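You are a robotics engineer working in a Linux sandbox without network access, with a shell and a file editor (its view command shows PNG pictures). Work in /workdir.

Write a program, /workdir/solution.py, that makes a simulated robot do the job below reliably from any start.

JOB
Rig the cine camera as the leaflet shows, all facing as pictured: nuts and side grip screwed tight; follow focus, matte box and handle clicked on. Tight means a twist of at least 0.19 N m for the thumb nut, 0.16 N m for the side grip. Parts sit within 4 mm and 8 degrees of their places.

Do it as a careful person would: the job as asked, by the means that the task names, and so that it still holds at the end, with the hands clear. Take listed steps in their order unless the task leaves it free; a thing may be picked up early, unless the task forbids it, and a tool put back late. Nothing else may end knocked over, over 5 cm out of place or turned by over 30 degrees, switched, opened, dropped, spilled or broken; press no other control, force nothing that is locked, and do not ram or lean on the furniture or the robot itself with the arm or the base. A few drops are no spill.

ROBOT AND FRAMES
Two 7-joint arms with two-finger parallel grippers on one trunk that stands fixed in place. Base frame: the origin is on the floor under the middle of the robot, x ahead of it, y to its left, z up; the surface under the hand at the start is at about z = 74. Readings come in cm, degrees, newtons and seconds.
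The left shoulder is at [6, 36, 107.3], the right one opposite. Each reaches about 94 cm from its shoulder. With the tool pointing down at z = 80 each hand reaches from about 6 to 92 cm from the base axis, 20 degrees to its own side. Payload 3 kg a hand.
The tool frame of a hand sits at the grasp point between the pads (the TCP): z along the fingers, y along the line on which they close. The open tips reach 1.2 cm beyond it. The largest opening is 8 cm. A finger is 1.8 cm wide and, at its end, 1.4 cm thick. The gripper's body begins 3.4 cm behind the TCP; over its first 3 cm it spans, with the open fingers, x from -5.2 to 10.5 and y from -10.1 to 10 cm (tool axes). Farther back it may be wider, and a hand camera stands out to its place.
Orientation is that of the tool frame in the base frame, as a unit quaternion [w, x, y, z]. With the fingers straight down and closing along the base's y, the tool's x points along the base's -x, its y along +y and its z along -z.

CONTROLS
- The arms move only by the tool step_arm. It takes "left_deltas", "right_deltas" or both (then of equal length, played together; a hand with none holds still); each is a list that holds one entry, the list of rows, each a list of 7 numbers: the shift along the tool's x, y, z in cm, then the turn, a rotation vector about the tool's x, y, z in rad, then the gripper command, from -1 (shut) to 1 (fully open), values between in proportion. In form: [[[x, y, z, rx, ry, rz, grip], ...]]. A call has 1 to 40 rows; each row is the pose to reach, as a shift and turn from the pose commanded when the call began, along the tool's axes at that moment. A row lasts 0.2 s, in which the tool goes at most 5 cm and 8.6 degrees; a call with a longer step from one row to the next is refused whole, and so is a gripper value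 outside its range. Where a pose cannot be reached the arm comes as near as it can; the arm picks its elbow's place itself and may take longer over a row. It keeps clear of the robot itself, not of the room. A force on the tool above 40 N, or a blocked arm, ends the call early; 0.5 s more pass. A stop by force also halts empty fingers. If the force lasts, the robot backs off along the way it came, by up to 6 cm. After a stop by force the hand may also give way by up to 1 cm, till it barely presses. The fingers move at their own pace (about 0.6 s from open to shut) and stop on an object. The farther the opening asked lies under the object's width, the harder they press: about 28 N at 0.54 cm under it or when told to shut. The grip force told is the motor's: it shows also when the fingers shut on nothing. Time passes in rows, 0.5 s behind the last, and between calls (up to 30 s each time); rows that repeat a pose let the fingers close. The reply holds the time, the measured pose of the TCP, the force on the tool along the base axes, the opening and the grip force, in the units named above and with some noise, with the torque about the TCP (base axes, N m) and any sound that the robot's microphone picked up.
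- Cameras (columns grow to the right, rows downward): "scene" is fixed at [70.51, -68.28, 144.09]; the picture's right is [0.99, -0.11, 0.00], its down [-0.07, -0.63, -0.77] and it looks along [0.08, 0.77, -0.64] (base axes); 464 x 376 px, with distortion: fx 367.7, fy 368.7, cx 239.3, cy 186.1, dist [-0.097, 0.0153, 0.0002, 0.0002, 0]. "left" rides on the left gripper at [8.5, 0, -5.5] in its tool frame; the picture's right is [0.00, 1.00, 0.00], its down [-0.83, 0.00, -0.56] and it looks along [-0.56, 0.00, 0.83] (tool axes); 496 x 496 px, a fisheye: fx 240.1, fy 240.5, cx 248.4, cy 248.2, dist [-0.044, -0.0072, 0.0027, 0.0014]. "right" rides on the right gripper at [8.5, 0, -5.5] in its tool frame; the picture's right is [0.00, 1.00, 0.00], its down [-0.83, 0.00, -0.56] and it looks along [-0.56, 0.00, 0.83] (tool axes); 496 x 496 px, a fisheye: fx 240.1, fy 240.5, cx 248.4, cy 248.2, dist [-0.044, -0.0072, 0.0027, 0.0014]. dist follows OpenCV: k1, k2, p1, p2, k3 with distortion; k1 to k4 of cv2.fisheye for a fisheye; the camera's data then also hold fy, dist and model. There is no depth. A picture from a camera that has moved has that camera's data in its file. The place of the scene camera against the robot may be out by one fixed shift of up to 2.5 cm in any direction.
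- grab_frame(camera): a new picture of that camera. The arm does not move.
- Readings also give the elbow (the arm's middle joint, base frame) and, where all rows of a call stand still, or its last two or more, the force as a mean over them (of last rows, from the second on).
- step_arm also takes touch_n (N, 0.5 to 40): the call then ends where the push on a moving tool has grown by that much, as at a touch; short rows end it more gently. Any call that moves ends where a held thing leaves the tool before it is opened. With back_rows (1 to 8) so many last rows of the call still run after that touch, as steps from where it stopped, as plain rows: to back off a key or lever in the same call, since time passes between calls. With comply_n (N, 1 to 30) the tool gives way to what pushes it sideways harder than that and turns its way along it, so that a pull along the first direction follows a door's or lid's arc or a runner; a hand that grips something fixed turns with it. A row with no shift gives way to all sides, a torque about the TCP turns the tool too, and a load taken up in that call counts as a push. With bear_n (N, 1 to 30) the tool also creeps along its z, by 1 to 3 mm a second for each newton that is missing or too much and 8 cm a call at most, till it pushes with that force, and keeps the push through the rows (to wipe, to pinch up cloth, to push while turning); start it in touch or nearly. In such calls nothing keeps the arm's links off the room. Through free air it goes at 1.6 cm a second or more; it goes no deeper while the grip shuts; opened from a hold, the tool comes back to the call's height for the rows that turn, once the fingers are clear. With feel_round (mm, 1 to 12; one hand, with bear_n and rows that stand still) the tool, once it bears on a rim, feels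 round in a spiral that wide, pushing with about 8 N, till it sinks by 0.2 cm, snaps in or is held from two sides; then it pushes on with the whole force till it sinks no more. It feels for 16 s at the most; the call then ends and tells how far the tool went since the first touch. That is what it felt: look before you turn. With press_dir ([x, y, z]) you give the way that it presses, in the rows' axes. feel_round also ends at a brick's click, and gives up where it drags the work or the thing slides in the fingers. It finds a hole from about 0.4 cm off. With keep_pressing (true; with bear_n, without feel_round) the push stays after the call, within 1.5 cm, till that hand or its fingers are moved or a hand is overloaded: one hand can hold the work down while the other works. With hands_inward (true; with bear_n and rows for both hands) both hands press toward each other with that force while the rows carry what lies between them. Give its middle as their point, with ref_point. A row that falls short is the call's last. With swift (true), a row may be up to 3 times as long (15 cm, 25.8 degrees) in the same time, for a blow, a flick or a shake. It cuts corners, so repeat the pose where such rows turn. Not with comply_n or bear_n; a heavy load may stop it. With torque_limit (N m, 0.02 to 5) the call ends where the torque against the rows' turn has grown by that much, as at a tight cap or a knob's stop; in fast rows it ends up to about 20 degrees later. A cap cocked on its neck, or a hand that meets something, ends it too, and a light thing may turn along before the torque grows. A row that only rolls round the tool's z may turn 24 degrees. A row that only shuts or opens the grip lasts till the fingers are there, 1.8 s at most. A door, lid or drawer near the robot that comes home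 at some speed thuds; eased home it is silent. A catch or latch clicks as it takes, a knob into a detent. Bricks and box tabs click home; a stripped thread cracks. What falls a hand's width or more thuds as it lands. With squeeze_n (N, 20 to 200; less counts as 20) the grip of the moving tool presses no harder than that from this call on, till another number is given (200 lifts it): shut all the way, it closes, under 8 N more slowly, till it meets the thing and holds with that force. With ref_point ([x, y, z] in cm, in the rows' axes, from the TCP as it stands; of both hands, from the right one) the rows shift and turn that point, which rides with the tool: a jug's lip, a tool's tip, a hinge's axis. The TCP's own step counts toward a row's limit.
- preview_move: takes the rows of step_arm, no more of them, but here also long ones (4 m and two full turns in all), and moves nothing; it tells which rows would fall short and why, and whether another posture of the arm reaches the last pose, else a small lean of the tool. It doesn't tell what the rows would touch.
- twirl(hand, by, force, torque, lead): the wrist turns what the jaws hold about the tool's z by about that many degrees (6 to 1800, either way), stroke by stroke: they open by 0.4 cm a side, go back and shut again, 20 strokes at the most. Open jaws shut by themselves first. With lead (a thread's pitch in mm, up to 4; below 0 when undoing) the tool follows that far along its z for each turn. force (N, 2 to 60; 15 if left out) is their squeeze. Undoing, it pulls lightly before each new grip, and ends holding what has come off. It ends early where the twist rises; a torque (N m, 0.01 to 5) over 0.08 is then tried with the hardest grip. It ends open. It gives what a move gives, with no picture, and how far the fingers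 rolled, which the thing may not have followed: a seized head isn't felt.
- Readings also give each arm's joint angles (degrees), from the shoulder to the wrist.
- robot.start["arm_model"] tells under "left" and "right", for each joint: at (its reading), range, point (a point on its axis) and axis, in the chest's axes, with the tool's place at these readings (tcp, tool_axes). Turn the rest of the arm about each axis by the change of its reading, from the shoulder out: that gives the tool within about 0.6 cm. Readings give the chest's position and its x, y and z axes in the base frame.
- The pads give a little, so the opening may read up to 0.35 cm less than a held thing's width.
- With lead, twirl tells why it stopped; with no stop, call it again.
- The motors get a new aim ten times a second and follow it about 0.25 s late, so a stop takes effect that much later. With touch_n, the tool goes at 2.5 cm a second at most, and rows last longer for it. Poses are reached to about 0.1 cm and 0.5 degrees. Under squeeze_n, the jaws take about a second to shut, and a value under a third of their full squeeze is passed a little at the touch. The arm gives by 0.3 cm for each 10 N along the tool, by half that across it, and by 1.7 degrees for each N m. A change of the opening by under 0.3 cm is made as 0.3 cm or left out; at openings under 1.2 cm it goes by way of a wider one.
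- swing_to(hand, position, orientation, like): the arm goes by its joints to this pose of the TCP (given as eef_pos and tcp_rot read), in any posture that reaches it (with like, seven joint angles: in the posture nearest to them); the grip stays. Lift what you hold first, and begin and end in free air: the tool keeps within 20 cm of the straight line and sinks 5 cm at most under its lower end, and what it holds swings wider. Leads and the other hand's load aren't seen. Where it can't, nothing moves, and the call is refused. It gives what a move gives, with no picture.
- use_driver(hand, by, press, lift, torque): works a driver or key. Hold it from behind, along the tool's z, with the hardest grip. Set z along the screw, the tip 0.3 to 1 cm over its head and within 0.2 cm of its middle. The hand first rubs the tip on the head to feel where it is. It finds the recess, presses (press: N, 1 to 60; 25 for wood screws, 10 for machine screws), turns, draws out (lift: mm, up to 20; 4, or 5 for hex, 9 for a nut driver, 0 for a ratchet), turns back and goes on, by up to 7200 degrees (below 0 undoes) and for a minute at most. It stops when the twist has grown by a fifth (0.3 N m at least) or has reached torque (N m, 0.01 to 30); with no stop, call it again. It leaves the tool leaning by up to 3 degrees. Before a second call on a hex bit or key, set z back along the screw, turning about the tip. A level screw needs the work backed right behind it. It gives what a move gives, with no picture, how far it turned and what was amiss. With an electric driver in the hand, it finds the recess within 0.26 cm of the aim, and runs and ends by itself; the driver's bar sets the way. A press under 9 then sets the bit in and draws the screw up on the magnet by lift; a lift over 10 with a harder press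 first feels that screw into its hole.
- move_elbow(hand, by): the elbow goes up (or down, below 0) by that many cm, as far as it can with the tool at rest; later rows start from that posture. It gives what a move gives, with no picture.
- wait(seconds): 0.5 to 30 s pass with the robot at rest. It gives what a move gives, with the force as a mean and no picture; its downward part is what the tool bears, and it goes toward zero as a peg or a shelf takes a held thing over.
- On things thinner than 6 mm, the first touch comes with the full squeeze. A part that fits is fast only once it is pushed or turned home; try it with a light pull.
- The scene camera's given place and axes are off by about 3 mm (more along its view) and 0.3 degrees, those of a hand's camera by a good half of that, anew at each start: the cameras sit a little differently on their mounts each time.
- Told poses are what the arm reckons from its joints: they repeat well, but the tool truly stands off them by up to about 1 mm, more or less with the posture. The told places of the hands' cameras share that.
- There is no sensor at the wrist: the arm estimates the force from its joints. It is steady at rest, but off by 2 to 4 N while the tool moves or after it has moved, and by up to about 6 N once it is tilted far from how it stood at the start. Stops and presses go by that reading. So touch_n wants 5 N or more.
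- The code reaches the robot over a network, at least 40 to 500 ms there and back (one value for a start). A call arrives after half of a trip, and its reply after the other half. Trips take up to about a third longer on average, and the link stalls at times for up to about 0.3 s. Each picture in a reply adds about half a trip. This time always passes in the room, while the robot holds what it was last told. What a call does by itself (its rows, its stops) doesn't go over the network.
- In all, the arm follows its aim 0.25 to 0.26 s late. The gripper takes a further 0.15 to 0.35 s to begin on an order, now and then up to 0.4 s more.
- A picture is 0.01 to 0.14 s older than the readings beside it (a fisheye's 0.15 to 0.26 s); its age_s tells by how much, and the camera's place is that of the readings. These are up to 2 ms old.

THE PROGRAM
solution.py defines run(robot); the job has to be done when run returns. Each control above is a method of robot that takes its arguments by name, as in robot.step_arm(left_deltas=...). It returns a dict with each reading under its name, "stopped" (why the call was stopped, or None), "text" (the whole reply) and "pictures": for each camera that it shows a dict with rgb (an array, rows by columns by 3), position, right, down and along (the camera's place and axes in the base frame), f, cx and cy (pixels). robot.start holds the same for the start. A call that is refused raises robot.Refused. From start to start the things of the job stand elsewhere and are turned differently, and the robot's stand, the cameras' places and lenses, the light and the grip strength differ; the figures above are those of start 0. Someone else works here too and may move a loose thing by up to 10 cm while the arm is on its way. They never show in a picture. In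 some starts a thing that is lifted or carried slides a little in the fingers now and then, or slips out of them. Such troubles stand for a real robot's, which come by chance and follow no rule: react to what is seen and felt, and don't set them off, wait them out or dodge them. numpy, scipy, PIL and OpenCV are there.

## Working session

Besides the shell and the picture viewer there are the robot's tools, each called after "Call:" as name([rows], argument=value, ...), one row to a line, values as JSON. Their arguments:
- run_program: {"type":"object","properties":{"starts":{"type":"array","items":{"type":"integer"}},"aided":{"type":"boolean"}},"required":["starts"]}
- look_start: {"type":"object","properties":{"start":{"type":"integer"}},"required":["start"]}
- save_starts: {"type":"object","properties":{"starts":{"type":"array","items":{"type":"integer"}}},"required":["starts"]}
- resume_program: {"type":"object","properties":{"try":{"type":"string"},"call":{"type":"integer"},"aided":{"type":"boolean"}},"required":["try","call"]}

Start 0 reads:
t: 0.0
left_eef_pos: [61.76, 26.59, 104.05]
left_tcp_rot: [0.0, 0.0, 1.0, 0.0]
left_wrist_force: [0.0, 0.0, 0.0]
left_ft_torque: [0.0, 0.0, 0.0]
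left_grip_width: 7.99
left_gripper_force: 0.0
left_joint angles: [4.9, 4.7, 4.8, 117.3, -0.5, 58.0, 9.9]
left_elbow: [16.7, 34.39, 138.1]
right_eef_pos: [51.51, -26.4, 99.41]
right_tcp_rot: [0.001, -0.001, 1.0, 0.0]
right_wrist_force: [0.0, 0.0, 0.0]
right_ft_torque: [0.0, 0.0, 0.0]
right_grip_width: 7.99
right_gripper_force: 0.1
right_joint angles: [6.0, -8.2, 6.0, 140.4, 1.1, 47.7, 11.1]
right_elbow: [9.51, -34.8, 139.71]
chest position: [-0.0, -0.0, 107.31]
chest axes: [[1.0, 0.0, 0.0], [0.0, 1.0, 0.0], [0.0, 0.0, 1.0]]
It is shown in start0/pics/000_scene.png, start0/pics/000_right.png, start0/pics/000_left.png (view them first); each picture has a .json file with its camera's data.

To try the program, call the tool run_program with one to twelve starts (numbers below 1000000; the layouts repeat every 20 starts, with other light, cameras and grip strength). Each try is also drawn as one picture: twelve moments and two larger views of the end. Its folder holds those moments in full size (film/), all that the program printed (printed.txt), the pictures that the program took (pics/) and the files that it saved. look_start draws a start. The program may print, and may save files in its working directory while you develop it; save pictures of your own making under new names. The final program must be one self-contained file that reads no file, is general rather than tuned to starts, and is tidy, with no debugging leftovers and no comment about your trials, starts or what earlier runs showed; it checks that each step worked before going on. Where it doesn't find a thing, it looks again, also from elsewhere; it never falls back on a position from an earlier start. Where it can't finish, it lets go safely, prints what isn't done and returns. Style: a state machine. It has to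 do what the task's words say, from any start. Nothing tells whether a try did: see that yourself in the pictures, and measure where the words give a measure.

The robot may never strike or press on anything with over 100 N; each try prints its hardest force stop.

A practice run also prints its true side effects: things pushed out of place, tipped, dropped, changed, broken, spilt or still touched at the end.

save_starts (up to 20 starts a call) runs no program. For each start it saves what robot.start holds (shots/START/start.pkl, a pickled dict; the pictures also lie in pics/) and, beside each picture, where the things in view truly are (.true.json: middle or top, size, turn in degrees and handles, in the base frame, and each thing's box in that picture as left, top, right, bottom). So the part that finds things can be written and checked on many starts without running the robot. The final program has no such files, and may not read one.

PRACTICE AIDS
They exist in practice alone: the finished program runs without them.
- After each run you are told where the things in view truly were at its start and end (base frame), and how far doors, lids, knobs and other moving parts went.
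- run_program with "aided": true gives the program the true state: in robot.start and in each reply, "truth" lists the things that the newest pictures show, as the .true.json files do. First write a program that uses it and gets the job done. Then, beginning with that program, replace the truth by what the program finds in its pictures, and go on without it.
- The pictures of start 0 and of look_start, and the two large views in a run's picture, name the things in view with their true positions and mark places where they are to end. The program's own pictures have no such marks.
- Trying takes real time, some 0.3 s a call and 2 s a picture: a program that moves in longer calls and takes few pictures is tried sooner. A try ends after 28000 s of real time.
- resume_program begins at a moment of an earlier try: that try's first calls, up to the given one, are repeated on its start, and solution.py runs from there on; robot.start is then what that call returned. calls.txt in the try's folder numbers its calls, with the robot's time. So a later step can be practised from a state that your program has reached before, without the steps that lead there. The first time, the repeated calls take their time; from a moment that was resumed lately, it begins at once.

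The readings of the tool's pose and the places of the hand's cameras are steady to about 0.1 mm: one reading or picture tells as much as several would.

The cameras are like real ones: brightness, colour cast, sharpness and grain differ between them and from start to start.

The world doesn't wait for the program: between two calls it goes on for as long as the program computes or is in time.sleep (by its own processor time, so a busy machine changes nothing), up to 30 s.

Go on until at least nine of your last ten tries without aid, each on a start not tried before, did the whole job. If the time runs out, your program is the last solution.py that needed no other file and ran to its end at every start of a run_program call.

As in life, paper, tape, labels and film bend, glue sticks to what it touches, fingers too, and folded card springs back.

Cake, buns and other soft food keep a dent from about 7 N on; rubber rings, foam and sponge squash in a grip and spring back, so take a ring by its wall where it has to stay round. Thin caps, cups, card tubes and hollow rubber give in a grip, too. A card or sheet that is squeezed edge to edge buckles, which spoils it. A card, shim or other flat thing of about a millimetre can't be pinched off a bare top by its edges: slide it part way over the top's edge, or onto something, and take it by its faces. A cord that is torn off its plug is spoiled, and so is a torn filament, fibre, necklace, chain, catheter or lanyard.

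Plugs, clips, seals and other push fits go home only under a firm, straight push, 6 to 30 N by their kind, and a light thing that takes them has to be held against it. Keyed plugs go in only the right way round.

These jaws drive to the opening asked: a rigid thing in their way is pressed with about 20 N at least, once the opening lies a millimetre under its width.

```bash
cd /workdir; ls -laR . | head -50; nproc; free -g; python3 -c "import cv2,numpy,scipy;print(cv2.__version__,numpy.__version__,scipy.__version__)"; for f in start0/pics/*.json; do echo $f; cat $f; echo; done
```

```text
.:
total 16
drwxr-xr-x  4 agent agent 4096 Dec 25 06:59 .
drwxr-xr-x 22 root  root  4096 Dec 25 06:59 ..
drwxr-xr-x  2 agent agent 4096 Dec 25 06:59 pics
drwxr-xr-x  3 agent agent 4096 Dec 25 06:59 start0

./pics:
total 8
drwxr-xr-x 2 agent agent 4096 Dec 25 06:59 .
drwxr-xr-x 4 agent agent 4096 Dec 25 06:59 ..

./start0:
total 12
drwxr-xr-x 3 agent agent 4096 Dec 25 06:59 .
drwxr-xr-x 4 agent agent 4096 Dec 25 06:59 ..
drwxr-xr-x 2 agent agent 4096 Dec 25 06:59 pics

./start0/pics:
total 928
drwxr-xr-x 2 agent agent   4096 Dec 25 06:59 .
drwxr-xr-x 3 agent agent   4096 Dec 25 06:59 ..
-rw-r--r-- 1 agent agent    268 Jan  1  1970 000_left.json
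-rw-r--r-- 1 agent agent 321678 Jan  1  1970 000_left.png
-rw-r--r-- 1 agent agent    270 Jan  1  1970 000_right.json
-rw-r--r-- 1 agent agent 331705 Jan  1  1970 000_right.png
-rw-r--r-- 1 agent agent    272 Jan  1  1970 000_scene.json
-rw-r--r-- 1 agent agent 272571 Jan  1  1970 000_scene.png
2
               total        used        free      shared  buff/cache   available
Mem:               3           0           3           0           0           3
Swap:              0           0           0
4.12.0 2.3.5 1.16.1
start0/pics/000_left.json
{"position": [53.33, 26.57, 109.6], "right": [-0.0005, 1.0, 0.0005], "down": [0.8275, 0.0002, 0.5614], "along": [0.5614, 0.0007, -0.8275], "f": 240.1, "cx": 248.4, "cy": 248.2, "fy": 240.5, "dist": [-0.044, -0.0072, 0.0027, 0.0014], "model": "fisheye", "age_s": 0.199}
start0/pics/000_right.json
{"position": [43.12, -26.53, 104.87], "right": [-0.0019, 1.0, -0.0001], "down": [0.8264, 0.0017, 0.5631], "along": [0.5631, 0.001, -0.8264], "f": 240.1, "cx": 248.4, "cy": 248.2, "fy": 240.5, "dist": [-0.044, -0.0072, 0.0027, 0.0014], "model": "fisheye", "age_s": 0.241}
start0/pics/000_scene.json
{"position": [70.51, -68.28, 144.09], "right": [0.994, -0.1092, 0.0], "down": [-0.0696, -0.6335, -0.7706], "along": [0.0841, 0.766, -0.6373], "f": 367.7, "cx": 239.3, "cy": 186.1, "fy": 368.7, "dist": [-0.097, 0.0153, 0.0002, 0.0002, 0], "model": "radial", "age_s": 0.099}
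```

View /workdir/start0/pics/000_scene.png

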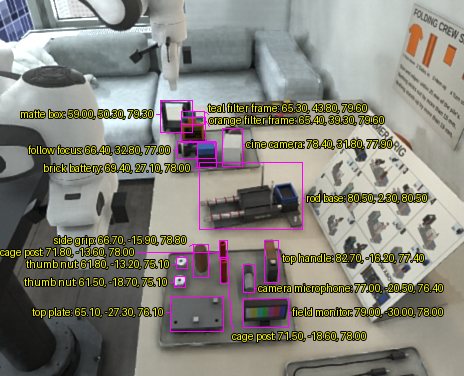

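View /workdir/start0/pics/000_right.png

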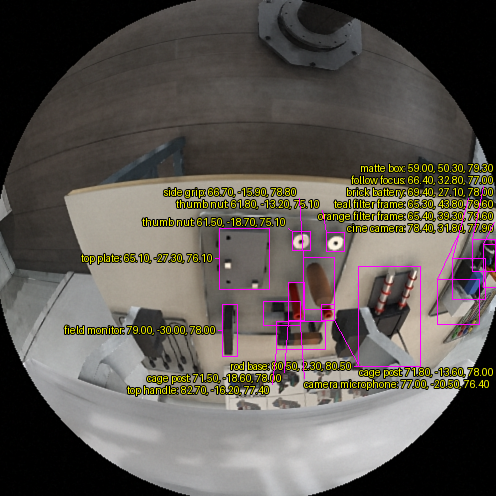

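View /workdir/start0/pics/000_left.png

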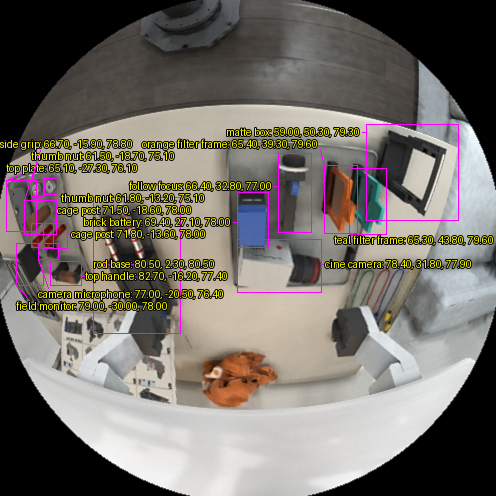

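Call:
save_starts(starts=[0,1,2,3,4,5,6,7,8,9,10,11,12,13,14,15,16,17,18,19])

```text
shots/0: start.pkl, pics/000_scene.true.json, pics/000_right.true.json, pics/000_left.true.json
shots/1: start.pkl, pics/000_scene.true.json, pics/000_right.true.json, pics/000_left.true.json
shots/2: start.pkl, pics/000_scene.true.json, pics/000_right.true.json, pics/000_left.true.json
shots/3: start.pkl, pics/000_scene.true.json, pics/000_right.true.json, pics/000_left.true.json
shots/4: start.pkl, pics/000_scene.true.json, pics/000_right.true.json, pics/000_left.true.json
shots/5: start.pkl, pics/000_scene.true.json, pics/000_right.true.json, pics/000_left.true.json
shots/6: start.pkl, pics/000_scene.true.json, pics/000_right.true.json, pics/000_left.true.json
shots/7: start.pkl, pics/000_scene.true.json, pics/000_right.true.json, pics/000_left.true.json
shots/8: start.pkl, pics/000_scene.true.json, pics/000_right.true.json, pics/000_left.true.json
shots/9: start.pkl, pics/000_scene.true.json, pics/000_right.true.json, pics/000_left.true.json
shots/10: start.pkl, pics/000_scene.true.json, pics/000_right.true.json, pics/000_left.true.json
shots/11: start.pkl, pics/000_scene.true.json, pics/000_right.true.json, pics/000_left.true.json
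shots/12: start.pkl, pics/000_scene.true.json, pics/000_right.true.json, pics/000_left.true.json
shots/13: start.pkl, pics/000_scene.true.json, pics/000_right.true.json, pics/000_left.true.json
shots/14: start.pkl, pics/000_scene.true.json, pics/000_right.true.json, pics/000_left.true.json
shots/15: start.pkl, pics/000_scene.true.json, pics/000_right.true.json, pics/000_left.true.json
shots/16: start.pkl, pics/000_scene.true.json, pics/000_right.true.json, pics/000_left.true.json
shots/17: start.pkl, pics/000_scene.true.json, pics/000_right.true.json, pics/000_left.true.json
shots/18: start.pkl, pics/000_scene.true.json, pics/000_right.true.json, pics/000_left.true.json
shots/19: start.pkl, pics/000_scene.true.json, pics/000_right.true.json, pics/000_left.true.json
```

Call:
look_start(start=1)

```text
t: 0.0
left_eef_pos: [51.27, 8.16, 101.55]
left_tcp_rot: [0.0, 0.0, 1.0, 0.0]
left_wrist_force: [0.0, 0.0, 0.0]
left_ft_torque: [0.0, 0.0, 0.0]
left_grip_width: 7.99
left_gripper_force: 0.0
left_joint angles: [26.8, 0.9, 4.8, 126.1, -0.1, 53.1, 31.7]
left_elbow: [13.4, 31.49, 138.79]
right_eef_pos: [39.22, -34.84, 104.94]
right_tcp_rot: [0.0, -0.001, 1.0, 0.0]
right_wrist_force: [0.0, 0.0, 0.0]
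right_ft_torque: [0.0, 0.0, 0.0]
right_grip_width: 7.99
right_gripper_force: 0.1
right_joint angles: [2.1, -38.3, -0.1, 157.5, -0.1, 60.7, 2.0]
right_elbow: [-7.1, -36.5, 137.2]
chest position: [-0.0, -0.01, 107.29]
chest axes: [[1.0, 0.0004, 0.0], [-0.0004, 1.0, 0.0], [0.0, 0.0, 1.0]]
pictures: runs/002_start1/pics/000_scene.png, runs/002_start1/pics/000_right.png, runs/002_start1/pics/000_left.png
```

```bash
cd /workdir; ls -R shots/0; cat shots/0/pics/000_scene.true.json; echo; python3 -c "
import pickle
d=pickle.load(open('shots/0/start.pkl','rb'))
for k,v in d.items():
    if k=='pictures':
        for c,p in v.items():
            print(c,{kk:(vv if kk!='rgb' else vv.shape) for kk,vv in p.items()})
    else: print(k,':',v)
"
```

```text
shots/0:
pics
start.pkl

shots/0/pics:
000_left.json
000_left.png
000_left.true.json
000_right.json
000_right.png
000_right.true.json
000_scene.json
000_scene.png
000_scene.true.json
{"time_s": 0.0, "things": [{"name": "rod base", "centre": [80.5, 2.3, 80.5], "size": [26.5, 14.5, 13.1], "yaw": 7.0, "tilt": 0, "foot_top_z": [74.0, 87.1], "box": [199, 162, 302, 229]}, {"name": "cine camera", "centre": [78.4, 31.8, 77.9], "size": [13.4, 5.6, 7.0], "yaw": -101.0, "tilt": 0, "foot_top_z": [74.4, 81.4], "box": [222, 128, 242, 166]}, {"name": "orange filter frame", "centre": [65.4, 39.3, 79.6], "size": [0.6, 7.6, 10.4], "yaw": -90.0, "tilt": 0, "foot_top_z": [74.4, 84.8], "box": [181, 117, 205, 142]}, {"name": "teal filter frame", "centre": [65.3, 43.8, 79.6], "size": [0.6, 7.6, 10.4], "yaw": -90.0, "tilt": 0, "foot_top_z": [74.4, 84.8], "box": [181, 111, 204, 124]}, {"name": "brick battery", "centre": [69.4, 27.1, 78.0], "size": [3.8, 5.4, 7.2], "yaw": -90.0, "tilt": 0, "foot_top_z": [74.4, 81.6], "box": [197, 142, 216, 167]}, {"name":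 "top plate", "centre": [65.1, -27.3, 76.1], "size": [7.0, 10.6, 1.8], "yaw": -93.0, "tilt": 0, "foot_top_z": [75.2, 77.0], "box": [170, 296, 223, 331]}, {"name": "cage post", "centre": [71.8, -13.6, 78.0], "size": [1.6, 1.6, 7.2], "yaw": -93.0, "tilt": 0, "foot_top_z": [74.4, 81.6], "box": [219, 240, 227, 259]}, {"name": "cage post", "centre": [71.5, -18.6, 78.0], "size": [1.6, 1.6, 7.2], "yaw": -93.0, "tilt": 0, "foot_top_z": [74.4, 81.6], "box": [220, 257, 228, 283]}, {"name": "camera microphone", "centre": [77.0, -20.5, 76.4], "size": [6.6, 2.3, 4.0], "yaw": -93.0, "tilt": 0, "foot_top_z": [74.4, 78.3], "box": [243, 264, 254, 292]}, {"name": "field monitor", "centre": [79.0, -30.0, 78.0], "size": [2.2, 8.8, 7.2], "yaw": -93.0, "tilt": 0, "foot_top_z": [74.4, 81.6], "box": [243, 298, 288, 327]}, {"name": "follow focus", "centre": [66.4, 32.8, 77.0], "size": [4.2, 12.3, 5.3], "yaw": -90.0, "tilt": 0, "foot_top_z": [74.4, 79.6], "box": [177, 141, 215, 158]}, {"name": "matte box", "centre": [59.0, 50.3, 79.3], "size": [5.2, 11.0, 10.6], "yaw": -98.0, "tilt": 0, "foot_top_z": [74.0, 84.6], "box": [160, 100, 192, 132]}, {"name": "thumb nut", "centre": [61.8, -13.2, 75.1], "size": [2.5, 2.5, 1.5], "yaw": 87.0, "tilt": 0, "foot_top_z": [74.4, 75.9], "box": [176, 257, 187, 268]}, {"name": "thumb nut", "centre": [61.5, -18.7, 75.1], "size": [2.5, 2.5, 1.5], "yaw": 87.0, "tilt": 0, "foot_top_z": [74.4, 75.9], "box": [174, 276, 185, 287]}, {"name": "side grip", "centre": [66.7, -15.9, 78.8], "size": [3.1, 3.1, 8.8], "yaw": 87.0, "tilt": 0, "foot_top_z": [74.4, 83.2], "box": [193, 244, 208, 277]}, {"name": "top handle", "centre": [82.7, -16.2, 77.4], "size": [9.1, 2.2, 6.0], "yaw": -93.0, "tilt": 0, "foot_top_z": [74.4, 80.4], "box": [264, 240, 278, 282]}]}
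stopped : None
text : t: 0.0
left_eef_pos: [61.76, 26.59, 104.05]
left_tcp_rot: [0.0, 0.0, 1.0, 0.0]
left_wrist_force: [0.0, 0.0, 0.0]
left_ft_torque: [0.0, 0.0, 0.0]
left_grip_width: 7.99
left_gripper_force: 0.0
left_joint angles: [4.9, 4.7, 4.8, 117.3, -0.5, 58.0, 9.9]
left_elbow: [16.7, 34.39, 138.1]
right_eef_pos: [51.51, -26.4, 99.41]
right_tcp_rot: [0.001, -0.001, 1.0, 0.0]
right_wrist_force: [0.0, 0.0, 0.0]
right_ft_torque: [0.0, 0.0, 0.0]
right_grip_width: 7.99
right_gripper_force: 0.1
right_joint angles: [6.0, -8.2, 6.0, 140.4, 1.1, 47.7, 11.1]
right_elbow: [9.51, -34.8, 139.71]
chest position: [-0.0, -0.0, 107.31]
chest axes: [[1.0, 0.0, 0.0], [0.0, 1.0, 0.0], [0.0, 0.0, 1.0]]
t : 0.0
left_eef_pos : [61.76, 26.59, 104.05]
left_tcp_rot : [0.0, 0.0, 1.0, 0.0]
left_wrist_force : [0.0, 0.0, 0.0]
left_ft_torque : [0.0, 0.0, 0.0]
left_grip_width : 7.99
left_gripper_force : 0.0
left_joint angles : [4.9, 4.7, 4.8, 117.3, -0.5, 58.0, 9.9]
left_elbow : [16.7, 34.39, 138.1]
right_eef_pos : [51.51, -26.4, 99.41]
right_tcp_rot : [0.001, -0.001, 1.0, 0.0]
right_wrist_force : [0.0, 0.0, 0.0]
right_ft_torque : [0.0, 0.0, 0.0]
right_grip_width : 7.99
right_gripper_force : 0.1
right_joint angles : [6.0, -8.2, 6.0, 140.4, 1.1, 47.7, 11.1]
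right_elbow : [9.51, -34.8, 139.71]
chest position : [-0.0, -0.0, 107.31]
chest axes : [[1.0, 0.0, 0.0], [0.0, 1.0, 0.0], [0.0, 0.0, 1.0]]
scene {'position': array([ 70.51, -68.28, 144.09]), 'right': array([ 0.994 , -0.1092,  0.    ]), 'down': array([-0.0696, -0.6335, -0.7706]), 'along': array([ 0.0841,  0.766 , -0.6373]), 'f': 367.7, 'cx': 239.3, 'cy': 186.1, 'fy': 368.7, 'dist': array([-0.097 ,  0.0153,  0.0002,  0.0002,  0.    ]), 'model': 'radial', 'age_s': 0.099, 'rgb': (376, 464, 3)}
right {'position': array([ 43.12, -26.53, 104.87]), 'right': array([-1.9e-03,  1.0e+00, -1.0e-04]), 'down': array([0.8264, 0.0017, 0.5631]), 'along': array([ 0.5631,  0.001 , -0.8264]), 'f': 240.1, 'cx': 248.4, 'cy': 248.2, 'fy': 240.5, 'dist': array([-0.044 , -0.0072,  0.0027,  0.0014]), 'model': 'fisheye', 'age_s': 0.241, 'rgb': (496, 496, 3)}
left {'position': array([ 53.33,  26.57, 109.6 ]), 'right': array([-5.e-04,  1.e+00,  5.e-04]), 'down': array([8.275e-01, 2.000e-04, 5.614e-01]), 'along': array([ 5.614e-01,  7.000e-04, -8.275e-01]), 'f': 240.1, 'cx': 248.4, 'cy': 248.2, 'fy': 240.5, 'dist': array([-0.044 , -0.0072,  0.0027,  0.0014]), 'model': 'fisheye', 'age_s': 0.199, 'rgb': (496, 496, 3)}
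arm_model : {'left': {'at': [4.9, 4.74, 4.8, 117.29, -0.45, 58.0, 9.91], 'range': [[-164.0, 164.0], [-99.0, 99.0], [-164.0, 164.0], [6.0, 174.0], [-164.0, 164.0], [-33.0, 179.0], [-209.0, 119.0]], 'point': [[6.0, 36.0, 0.0], [6.0, 36.0, 0.0], [8.6, 35.78, 31.49], [16.7, 34.39, 30.81], [53.1, 28.09, 17.46], [53.1, 28.09, 17.46], [61.76, 26.57, 6.76]], 'axis': [[0.0, 0.0, -1.0], [0.0854, 0.9963, 0.0], [-0.0823, 0.0071, -0.9966], [0.1682, 0.9857, -0.0069], [-0.8353, 0.1462, 0.53], [0.1723, 0.985, -0.0003], [0.0002, 0.0002, 1.0]], 'slides': [False, False, False, False, False, False, False], 'tcp': [61.76, 26.57, -3.24], 'tool_axes': [[-1.0, 0.0002, 0.0002], [0.0002, 1.0, -0.0002], [-0.0002, -0.0002, -1.0]]}, 'right': {'at': [5.96, -8.24, 5.98, 140.36, 1.06, 47.73, 11.08], 'range': [[-164.0, 164.0], [-99.0, 99.0], [-164.0, 164.0], [6.0, 174.0], [-164.0, 164.0], [-33.0, 179.0], [-209.0, 119.0]], 'point': [[6.0, -36.0, 0.0], [6.0, -36.0, 0.0], [1.5, -36.47, 31.27], [9.48, -34.77, 32.45], [42.82, -28.06, 12.79], [42.82, -28.06, 12.79], [51.47, -26.37, 2.11]], 'axis': [[0.0, 0.0, 1.0], [-0.1038, 0.9946, 0.0], [-0.1425, -0.0149, 0.9897], [-0.2058, 0.9785, -0.0149], [0.7274, 0.1427, -0.6712], [-0.1936, 0.9811, -0.0012], [0.0021, -0.0008, -1.0]], 'slides': [False, False, False, False, False, False, False], 'tcp': [51.5, -26.38, -7.89], 'tool_axes': [[-1.0, -0.0015, -0.0021], [-0.0015, 1.0, -0.0008], [0.0021, -0.0008, -1.0]]}}
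```

View /workdir/runs/002_start1/pics/000_scene.png

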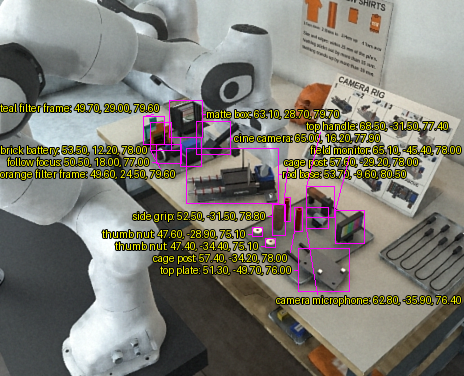

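```bash
cd /workdir; mkdir -p v; python3 -c "
import cv2,numpy as np
ims=[cv2.imread(f'shots/{i}/pics/000_scene.png') for i in range(20)]
print([im.shape for im in ims])
for k in range(0,20,6):
    s=ims[k:k+6]
    while len(s)<6: s.append(np.zeros_like(ims[0]))
    s=[cv2.resize(x,(464,376)) for x in s]
    cv2.imwrite(f'v/sc{k}.png',np.vstack([np.hstack(s[:3]),np.hstack(s[3:])]))
cv2.imwrite('v/a.png',cv2.resize(ims[0],None,fx=3,fy=3,interpolation=cv2.INTER_CUBIC))
"
```

```text
[(376, 464, 3), (376, 464, 3), (376, 464, 3), (376, 464, 3), (376, 464, 3), (376, 464, 3), (376, 464, 3), (376, 464, 3), (376, 464, 3), (376, 464, 3), (376, 464, 3), (376, 464, 3), (376, 464, 3), (376, 464, 3), (376, 464, 3), (376, 464, 3), (376, 464, 3), (376, 464, 3), (376, 464, 3), (376, 464, 3)]
```

View /workdir/v/a.png

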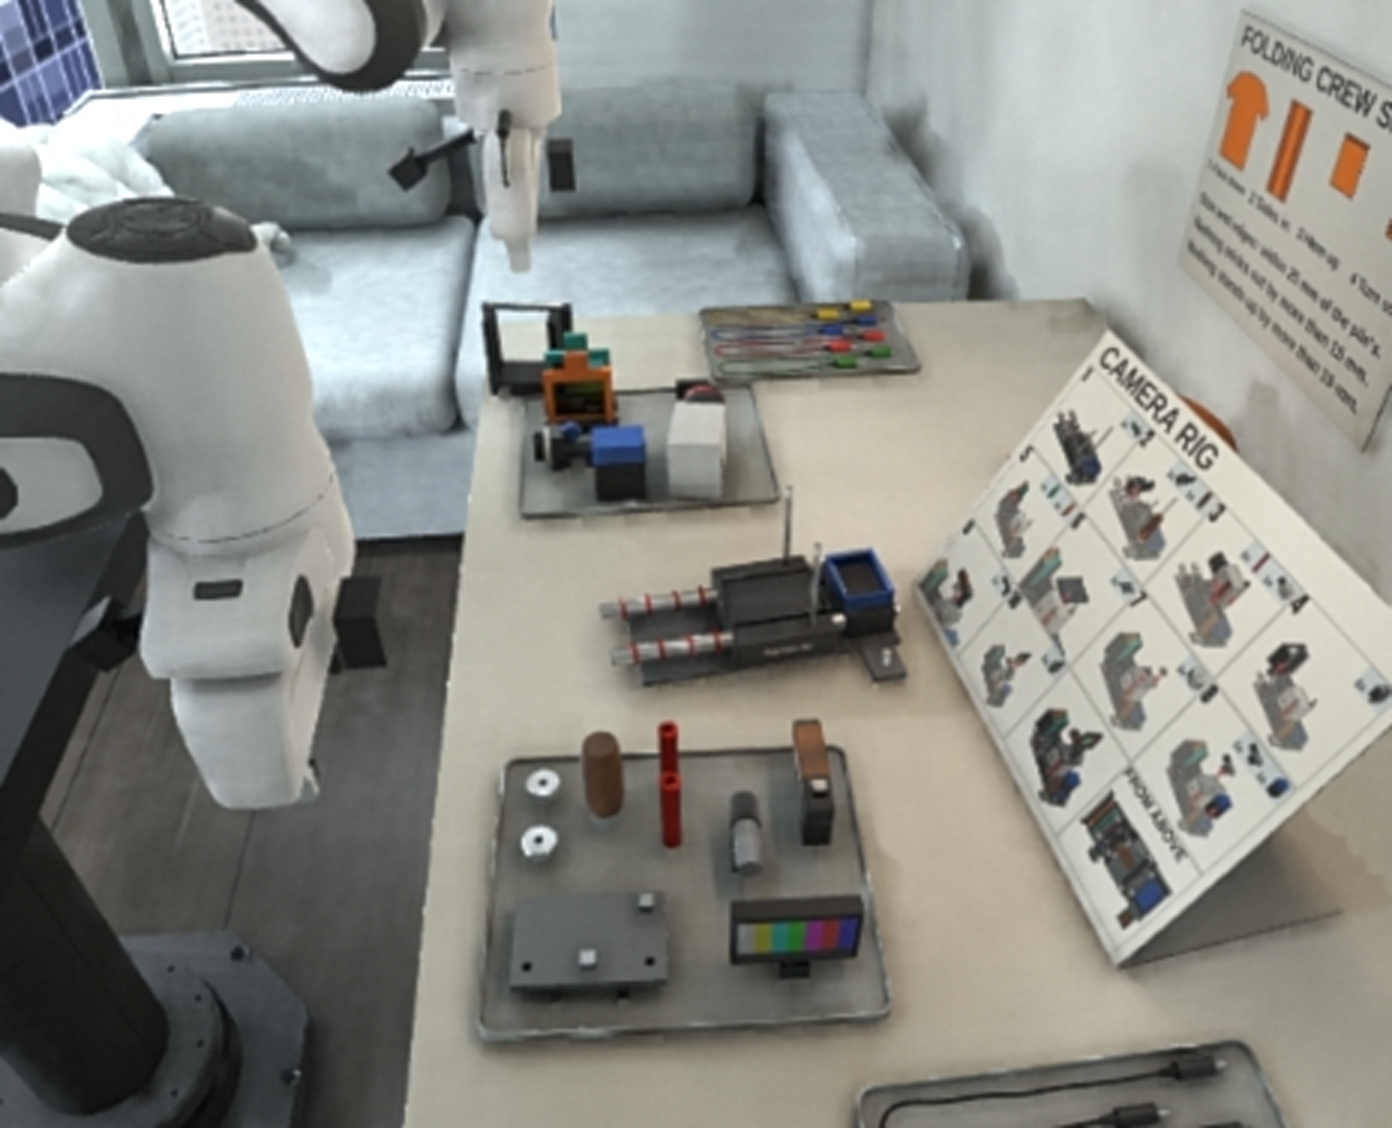

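View /workdir/v/sc0.png

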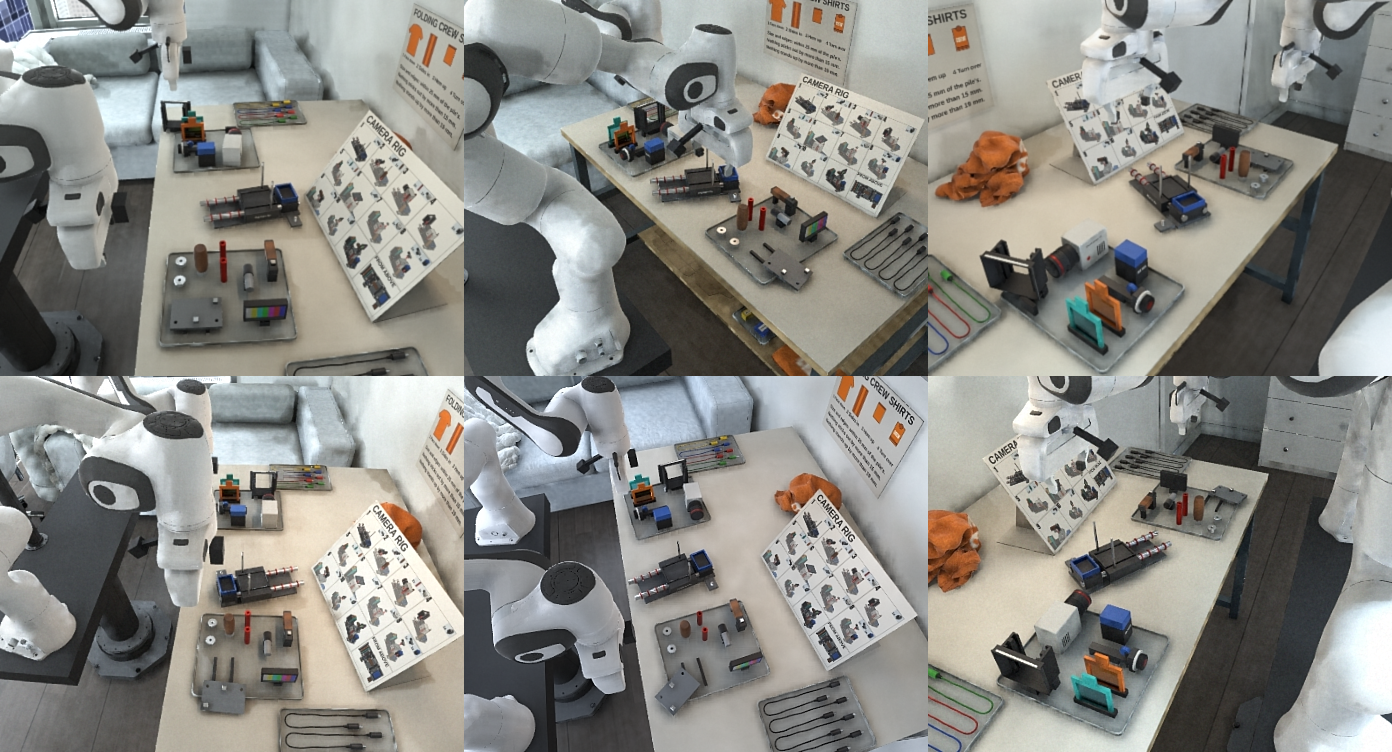

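View /workdir/v/sc6.png

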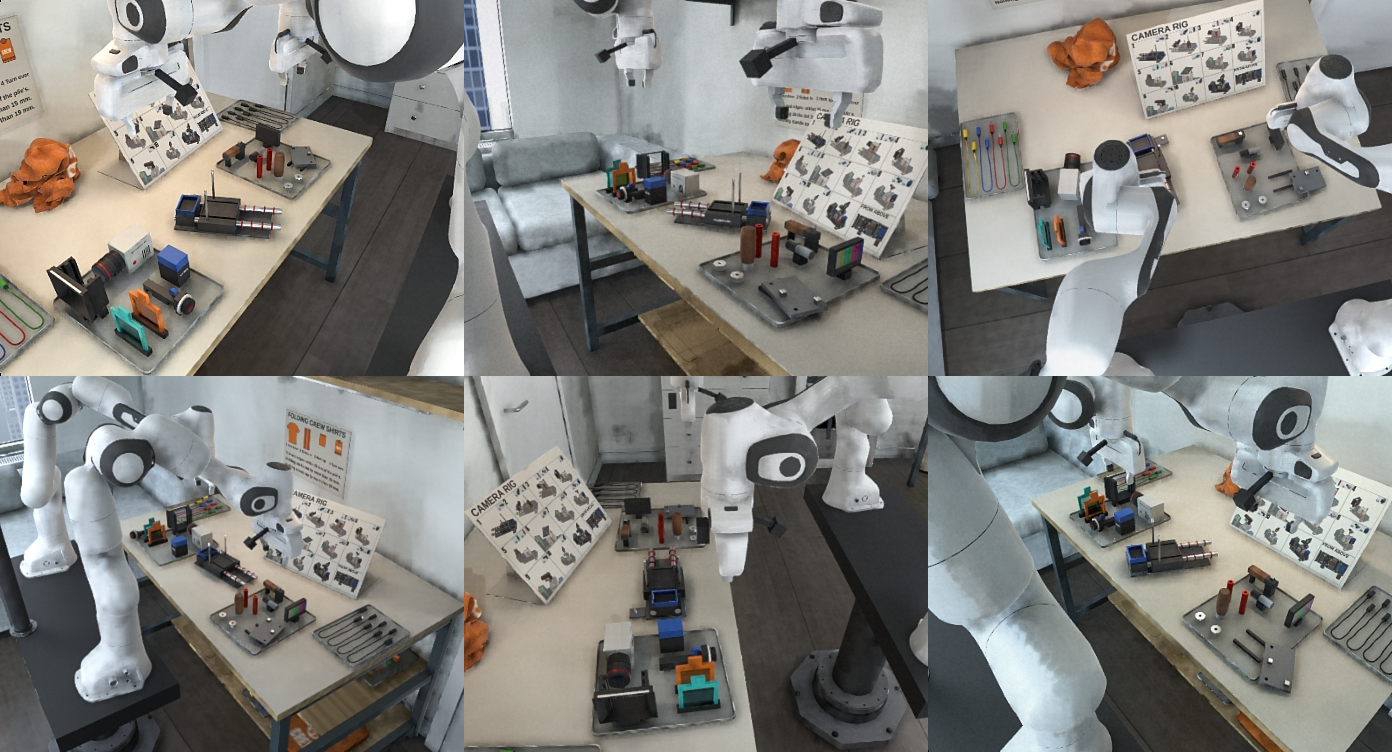

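View /workdir/v/sc12.png

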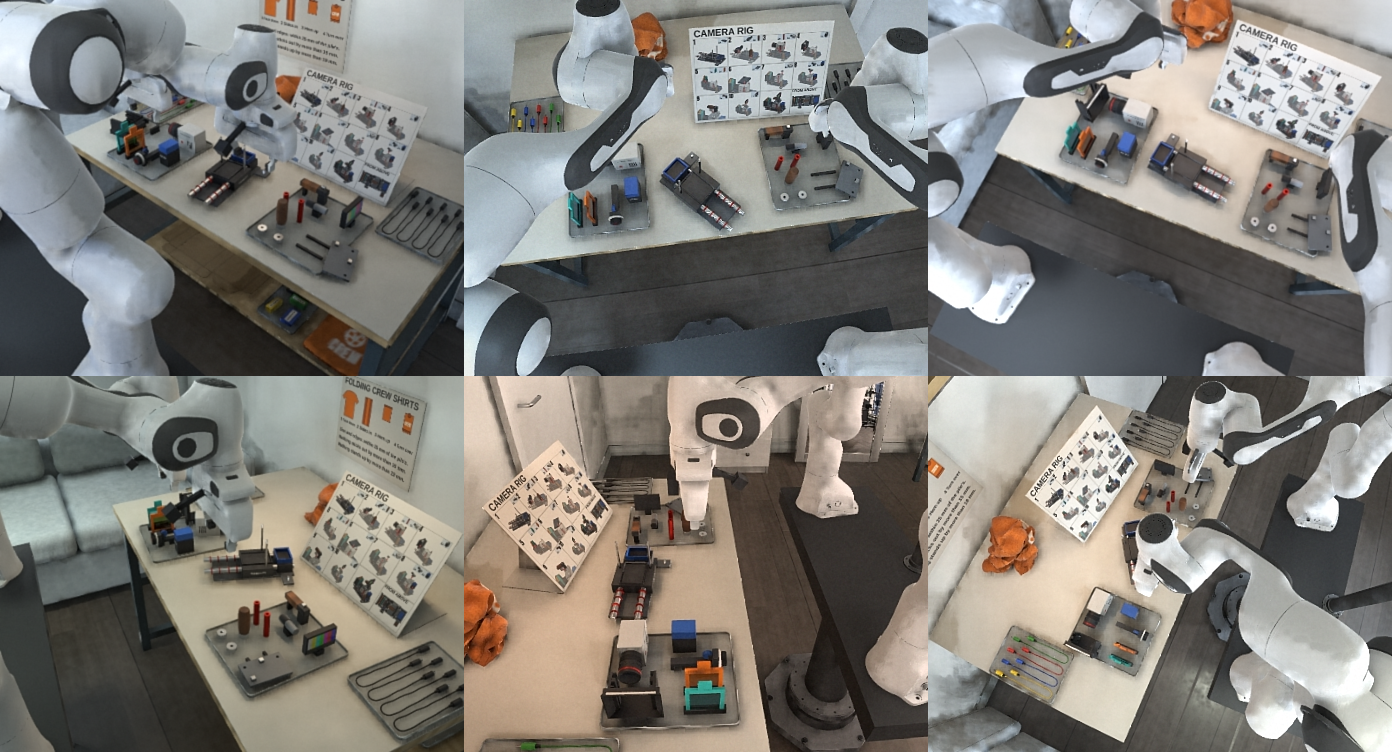

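```bash
cd /workdir; python3 -c "
import json,pickle
names=['rod base','cine camera','follow focus','matte box','orange filter frame','teal filter frame','brick battery','top plate','cage post','thumb nut','side grip','top handle','camera microphone','field monitor']
T={}
for i in range(20):
    th=[]
    for c in ['scene','left','right']:
        for t in json.load(open(f'shots/{i}/pics/000_{c}.true.json'))['things']:
            t.pop('box')
            if t not in th: th.append(t)
    T[i]=th
print(set(t['name'] for th in T.values() for t in th))
for n in names:
    print(n, set(tuple(t['size']) for th in T.values() for t in th if t['name']==n))
    print('  '+' | '.join(f'{i}:'+';'.join('%.0f,%.0f,%.1f y%.0f%s'%(*t['centre'],t['yaw'],' t%d'%t['tilt'] if t['tilt'] else '') for t in T[i] if t['name']==n) for i in range(20)))
for i in range(20):
    d=pickle.load(open(f'shots/{i}/start.pkl','rb'))
    print(i,d['left_eef_pos'],d['right_eef_pos'],d['chest position'],d['pictures']['scene']['position'])
"
```

```text
Traceback (most recent call last):
  File "<string>", line 9, in <module>
    t.pop('box')
    ~~~~~^^^^^^^
KeyError: 'box'
```

```bash
cd /workdir; python3 -c "
import json,pickle
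names=['rod base','cine camera','follow focus','matte box','orange filter frame','teal filter frame','brick battery','top plate','cage post','thumb nut','side grip','top handle','camera microphone','field monitor']
T={}
for i in range(20):
    th=[]
    for c in ['scene','left','right']:
        for t in json.load(open(f'shots/{i}/pics/000_{c}.true.json'))['things']:
            t.pop('box',None)
            if t not in th: th.append(t)
    T[i]=th
print(set(t['name'] for th in T.values() for t in th))
print(set(k for th in T.values() for t in th for k in t))
for n in names:
    print(n, set(tuple(t['size']) for th in T.values() for t in th if t['name']==n))
    print('  '+' | '.join(f'{i}:'+';'.join('%.0f,%.0f,%.1f y%.0f%s'%(*t['centre'],t['yaw'],' t%d'%t['tilt'] if t['tilt'] else '') for t in T[i] if t['name']==n) for i in range(20)))
for i in range(20):
    d=pickle.load(open(f'shots/{i}/start.pkl','rb'))
    print(i,d['left_eef_pos'],d['right_eef_pos'],d['pictures']['scene']['position'])
"
```

```text
{'cine camera', 'teal filter frame', 'follow focus', 'field monitor', 'orange filter frame', 'matte box', 'top plate', 'thumb nut', 'cage post', 'side grip', 'brick battery', 'camera microphone', 'top handle', 'rod base'}
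{'yaw', 'tilt', 'foot_top_z', 'centre', 'name', 'size'}
rod base {(26.5, 14.5, 13.1)}
  0:80,2,80.5 y7 | 1:54,-10,80.5 y-27 | 2:66,-4,80.5 y159 | 3:66,-16,80.5 y-165 | 4:58,-4,80.5 y10 | 5:60,4,80.5 y59 | 6:61,4,80.5 y26 | 7:66,-6,80.5 y-50 | 8:62,13,80.5 y9 | 9:60,-9,80.5 y101 | 10:73,9,80.5 y94 | 11:57,-3,80.5 y154 | 12:66,-6,80.5 y8 | 13:57,-4,80.5 y42 | 14:56,-4,80.5 y82 | 15:75,2,80.5 y-19 | 16:66,7,80.5 y-93 | 17:59,10,80.5 y-56 | 18:82,11,80.5 y104 | 19:68,0,80.5 y98
cine camera {(13.4, 5.6, 7.0)}
  0:78,32,77.9 y-101 | 1:65,16,77.9 y-91 | 2:66,26,77.9 y-90 | 3:70,16,77.9 y-90 | 4:72,25,77.9 y86 | 5:60,30,77.9 y89 | 6:70,31,77.9 y-90 | 7:71,21,77.9 y-87 | 8:66,39,77.9 y166 | 9:60,16,77.9 y-90 | 10:80,36,77.9 y-85 | 11:66,21,77.9 y-91 | 12:74,21,77.9 y-89 | 13:70,21,77.9 y-90 | 14:66,21,77.9 y-90 | 15:75,28,77.9 y158 | 16:66,31,77.9 y-90 | 17:66,36,77.9 y-90 | 18:76,37,77.9 y-170 | 19:66,26,77.9 y-90
follow focus {(4.2, 12.3, 5.3)}
  0:66,33,77.0 y-90 | 1:50,18,77.0 y-91 | 2:51,28,77.0 y-90 | 3:56,18,77.0 y-90 | 4:56,26,77.0 y-85 | 5:46,33,77.0 y-90 | 6:56,33,77.0 y-90 | 7:56,22,77.0 y-87 | 8:51,38,77.0 y-90 | 9:43,36,75.5 y73 t102 | 10:65,36,77.0 y-85 | 11:51,23,77.0 y-91 | 12:60,22,77.0 y-89 | 13:56,23,77.0 y-90 | 14:51,23,77.0 y-90 | 15:59,28,77.0 y-94 | 16:51,33,77.0 y-90 | 17:51,38,77.0 y-90 | 18:59,40,76.0 y-10 t90 | 19:51,28,77.0 y-90
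matte box {(5.2, 11.0, 10.6)}
  0:59,50,79.3 y-98 | 1:63,29,79.7 y-91 | 2:68,39,79.7 y-70 | 3:68,29,79.7 y-90 | 4:68,38,79.7 y-85 | 5:58,44,79.7 y-90 | 6:68,44,79.7 y-90 | 7:68,34,79.7 y-87 | 8:64,49,79.7 y-90 | 9:58,29,79.7 y-90 | 10:77,48,79.7 y-85 | 11:64,34,79.7 y-91 | 12:68,44,76.6 y-80 t90 | 13:73,33,79.7 y-78 | 14:63,33,79.7 y83 | 15:73,38,79.7 y-94 | 16:64,44,79.7 y-90 | 17:64,49,79.7 y-90 | 18:74,49,79.7 y-90 | 19:64,39,79.7 y-90
orange filter frame {(0.6, 7.6, 10.4)}
  0:65,39,79.6 y-90 | 1:50,24,79.6 y-91 | 2:50,34,79.6 y-90 | 3:55,24,79.6 y-90 | 4:54,33,79.6 y-85 | 5:45,40,79.6 y-90 | 6:55,40,79.6 y-90 | 7:55,28,79.6 y-87 | 8:50,44,79.6 y-90 | 9:45,24,79.6 y-90 | 10:64,43,79.6 y-85 | 11:50,29,79.6 y-91 | 12:58,29,79.6 y-89 | 13:55,30,79.6 y-90 | 14:50,30,79.6 y-90 | 15:59,34,79.6 y-94 | 16:50,40,79.6 y-90 | 17:50,44,79.6 y-90 | 18:60,44,79.6 y-90 | 19:50,34,79.6 y-90
teal filter frame {(0.6, 7.6, 10.4)}
  0:65,44,79.6 y-90 | 1:50,29,79.6 y-91 | 2:50,39,79.6 y-90 | 3:55,29,79.6 y-90 | 4:54,37,79.6 y-85 | 5:45,44,79.6 y-90 | 6:55,44,79.6 y-90 | 7:55,33,79.6 y-87 | 8:50,49,79.6 y-90 | 9:45,29,79.6 y-90 | 10:63,47,79.6 y-85 | 11:50,34,79.6 y-91 | 12:58,33,79.6 y-89 | 13:55,34,79.6 y-90 | 14:50,34,79.6 y-90 | 15:59,39,79.6 y-94 | 16:50,44,79.6 y-90 | 17:50,49,79.6 y-90 | 18:60,49,79.6 y-90 | 19:50,39,79.6 y-90
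brick battery {(3.8, 5.4, 7.2)}
  0:69,27,78.0 y-90 | 1:54,12,78.0 y-91 | 2:54,22,78.0 y-90 | 3:59,12,78.0 y-90 | 4:59,21,78.0 y-85 | 5:49,27,78.0 y-90 | 6:59,27,78.0 y-90 | 7:60,16,78.0 y-87 | 8:54,32,78.0 y-90 | 9:49,12,78.0 y-90 | 10:69,31,78.0 y-85 | 11:54,17,78.0 y-91 | 12:63,17,78.0 y-89 | 13:59,17,78.0 y-90 | 14:54,17,78.0 y-90 | 15:62,22,78.0 y-94 | 16:54,27,78.0 y-90 | 17:54,32,78.0 y-90 | 18:64,32,78.0 y-90 | 19:54,22,78.0 y-90
top plate {(7.0, 10.6, 1.8)}
  0:65,-27,76.1 y-93 | 1:51,-50,76.0 y-169 t11 | 2:52,-36,76.1 y-89 | 3:58,-52,76.0 y87 t17 | 4:52,-36,76.0 y124 t1 | 5:42,-36,76.0 y-105 t2 | 6:58,-32,76.1 y-144 | 7:55,-43,76.1 y165 | 8:51,-33,75.8 y6 t10 | 9:50,-47,76.1 y-72 | 10:67,-28,76.1 y-90 | 11:50,-49,75.8 y123 t9 | 12:60,-49,75.7 y-71 t10 | 13:55,-48,75.8 y-123 t10 | 14:50,-46,76.0 y-73 t2 | 15:61,-35,76.1 y88 | 16:55,-34,76.1 y-138 | 17:52,-32,75.9 y113 t12 | 18:62,-27,76.1 y101 | 19:51,-40,76.1 y-21 t2
cage post {(1.6, 1.6, 7.2)}
  0:72,-14,78.0 y-93;72,-19,78.0 y-93 | 1:58,-29,78.0 y-92;57,-34,78.0 y-92 | 2:58,-22,78.0 y-89;58,-27,78.0 y-89 | 3:63,-32,78.0 y-90;63,-37,78.0 y-90 | 4:63,-19,78.0 y-87;63,-24,78.0 y-87 | 5:52,-17,78.0 y-90;52,-22,78.0 y-90 | 6:64,-16,78.0 y-94;63,-21,78.0 y-94 | 7:62,-27,78.0 y-90;62,-32,78.0 y-90 | 8:57,-11,78.0 y-85;58,-16,78.0 y-85 | 9:52,-31,78.0 y-85;52,-36,78.0 y-85 | 10:72,-11,78.0 y-89;72,-16,78.0 y-89 | 11:56,-27,78.0 y-90;56,-32,78.0 y-90 | 12:66,-27,78.0 y-90;66,-32,78.0 y-90 | 13:62,-27,78.0 y-90;62,-32,78.0 y-90 | 14:56,-27,78.0 y-90;56,-32,78.0 y-90 | 15:67,-19,78.0 y-88;67,-24,78.0 y-88 | 16:58,-16,78.0 y-88;58,-21,78.0 y-88 | 17:58,-11,78.0 y-89;58,-16,78.0 y-89 | 18:67,-11,78.0 y-90;67,-16,78.0 y-90 | 19:55,-21,78.0 y-84;55,-26,78.0 y-84
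thumb nut {(2.5, 2.5, 1.5)}
  0:62,-13,75.1 y87;62,-19,75.1 y87 | 1:48,-29,75.1 y88;47,-34,75.1 y88 | 2:48,-22,75.1 y91;48,-28,75.1 y91 | 3:53,-32,75.1 y90;53,-37,75.1 y90 | 4:53,-19,75.1 y93;53,-25,75.1 y93 | 5:42,-17,75.1 y90;42,-22,75.1 y90 | 6:54,-15,75.1 y86;53,-20,75.1 y86 | 7:52,-27,75.1 y90;52,-32,75.1 y90 | 8:47,-12,75.1 y95;48,-17,75.1 y95 | 9:42,-32,75.1 y95;42,-37,75.1 y95 | 10:62,-11,75.1 y91;62,-17,75.1 y91 | 11:46,-27,75.1 y90;46,-32,75.1 y90 | 12:56,-27,75.1 y90;56,-32,75.1 y90 | 13:52,-27,75.1 y90;52,-32,75.1 y90 | 14:46,-27,75.1 y90;46,-32,75.1 y90 | 15:57,-20,75.1 y92;57,-25,75.1 y92 | 16:48,-16,75.1 y92;48,-22,75.1 y92 | 17:48,-11,75.1 y91;48,-17,75.1 y91 | 18:57,-11,75.1 y90;57,-17,75.1 y90 | 19:45,-22,75.1 y96;45,-28,75.1 y96
side grip {(3.1, 3.1, 8.8)}
  0:67,-16,78.8 y87 | 1:52,-32,78.8 y88 | 2:53,-24,78.8 y91 | 3:58,-34,78.8 y90 | 4:58,-22,78.8 y93 | 5:46,-20,78.8 y90 | 6:58,-18,78.8 y86 | 7:56,-30,78.8 y90 | 8:52,-14,78.8 y95 | 9:47,-34,78.8 y95 | 10:67,-14,78.8 y91 | 11:52,-30,78.8 y90 | 12:62,-30,78.8 y90 | 13:56,-30,78.8 y90 | 14:52,-30,78.8 y90 | 15:62,-22,78.8 y92 | 16:53,-19,78.8 y92 | 17:52,-14,78.8 y91 | 18:62,-14,78.8 y90 | 19:50,-24,78.8 y96
top handle {(9.1, 2.2, 6.0)}
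  0:83,-16,77.4 y-93 | 1:68,-32,77.4 y-92 | 2:69,-24,77.4 y-89 | 3:74,-34,77.4 y-90 | 4:74,-20,77.4 y-87 | 5:62,-19,77.4 y-90 | 6:74,-18,77.4 y-94 | 7:72,-29,77.4 y-90 | 8:68,-12,77.4 y-85 | 9:63,-32,77.4 y-85 | 10:83,-13,77.4 y-89 | 11:68,-29,77.4 y-90 | 12:78,-29,77.4 y-90 | 13:72,-29,77.4 y-90 | 14:68,-29,77.4 y-90 | 15:78,-21,77.4 y-88 | 16:69,-18,77.4 y-88 | 17:68,-13,77.4 y-89 | 18:78,-13,77.4 y-90 | 19:66,-22,77.4 y-84
camera microphone {(6.6, 2.3, 4.0)}
  0:77,-20,76.4 y-93 | 1:63,-36,76.4 y-92 | 2:64,-28,76.4 y-89 | 3:69,-38,76.4 y-90 | 4:68,-25,76.4 y-87 | 5:57,-24,76.4 y-90 | 6:69,-23,76.4 y-94 | 7:67,-34,76.4 y-90 | 8:63,-17,76.4 y-85 | 9:58,-37,76.4 y-85 | 10:78,-18,76.4 y-89 | 11:62,-34,76.4 y-90 | 12:72,-34,76.4 y-90 | 13:67,-34,76.4 y-90 | 14:62,-34,76.4 y-90 | 15:72,-26,76.4 y-88 | 16:64,-23,76.4 y-88 | 17:63,-18,76.4 y-89 | 18:73,-18,76.4 y-90 | 19:61,-27,76.4 y-84
field monitor {(2.2, 8.8, 7.2)}
  0:79,-30,78.0 y-93 | 1:65,-45,78.0 y-92 | 2:66,-38,78.0 y-89 | 3:71,-48,78.0 y-90 | 4:71,-34,78.0 y-87 | 5:60,-33,78.0 y-90 | 6:70,-32,78.0 y-94 | 7:70,-43,78.0 y-90 | 8:67,-26,78.0 y-85 | 9:61,-46,78.0 y-85 | 10:80,-27,78.0 y-89 | 11:64,-43,78.0 y-90 | 12:74,-43,78.0 y-90 | 13:70,-43,78.0 y-90 | 14:64,-43,78.0 y-90 | 15:75,-35,78.0 y-88 | 16:67,-32,78.0 y-88 | 17:66,-27,78.0 y-89 | 18:75,-27,78.0 y-90 | 19:64,-36,78.0 y-84
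0 [61.76, 26.59, 104.05] [51.51, -26.4, 99.41] [ 70.51 -68.28 144.09]
1 [51.27, 8.16, 101.55] [39.22, -34.84, 104.94] [-12.36 -98.18 159.67]
2 [61.54, 11.9, 105.79] [45.0, -29.16, 100.82] [ 11.05  69.84 136.3 ]
3 [48.51, 1.47, 99.33] [53.77, -41.29, 109.62] [ 62.78 -78.69 154.11]
4 [49.45, 18.31, 101.72] [41.71, -30.08, 101.27] [ 55.34 -55.28 167.9 ]
5 [61.54, 18.14, 106.05] [53.55, -28.76, 100.17] [ 18.83  74.26 143.08]
6 [66.28, 20.76, 108.33] [58.9, -23.42, 104.39] [ 15.89  69.39 140.8 ]
7 [54.03, 12.51, 109.36] [51.35, -46.54, 107.16] [  7.75 -83.89 113.19]
8 [49.6, 22.91, 102.46] [60.16, -25.91, 101.39] [ 16.64  17.53 214.73]
9 [55.96, 2.05, 106.34] [55.3, -41.59, 100.46] [ -20.83 -135.92  175.9 ]
10 [57.42, 32.4, 100.31] [62.97, -20.77, 108.61] [ 65.14  91.84 144.46]
11 [47.81, 8.16, 100.61] [53.87, -36.21, 106.9] [  2.29 -70.12 143.47]
12 [47.98, 7.13, 101.74] [48.3, -30.14, 103.01] [-18.27 -86.82 157.94]
13 [66.11, 11.69, 110.26] [54.78, -35.85, 108.04] [ 18.98   1.48 179.13]
14 [64.67, 13.85, 109.77] [54.6, -42.3, 108.11] [ 15.87 -11.39 179.57]
15 [55.39, 11.15, 104.42] [53.37, -27.97, 109.95] [  21.52 -100.18  156.61]
16 [51.05, 14.83, 103.69] [48.89, -25.95, 107.87] [ 49.89  84.55 146.25]
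17 [48.23, 18.12, 101.84] [49.93, -17.24, 103.36] [ 36.67  38.57 181.98]
18 [53.41, 20.46, 101.45] [48.4, -22.28, 103.97] [ 14.39  20.06 209.44]
19 [52.42, 9.8, 104.3] [44.96, -29.3, 105.39] [ 13.6  -65.7  146.24]
```

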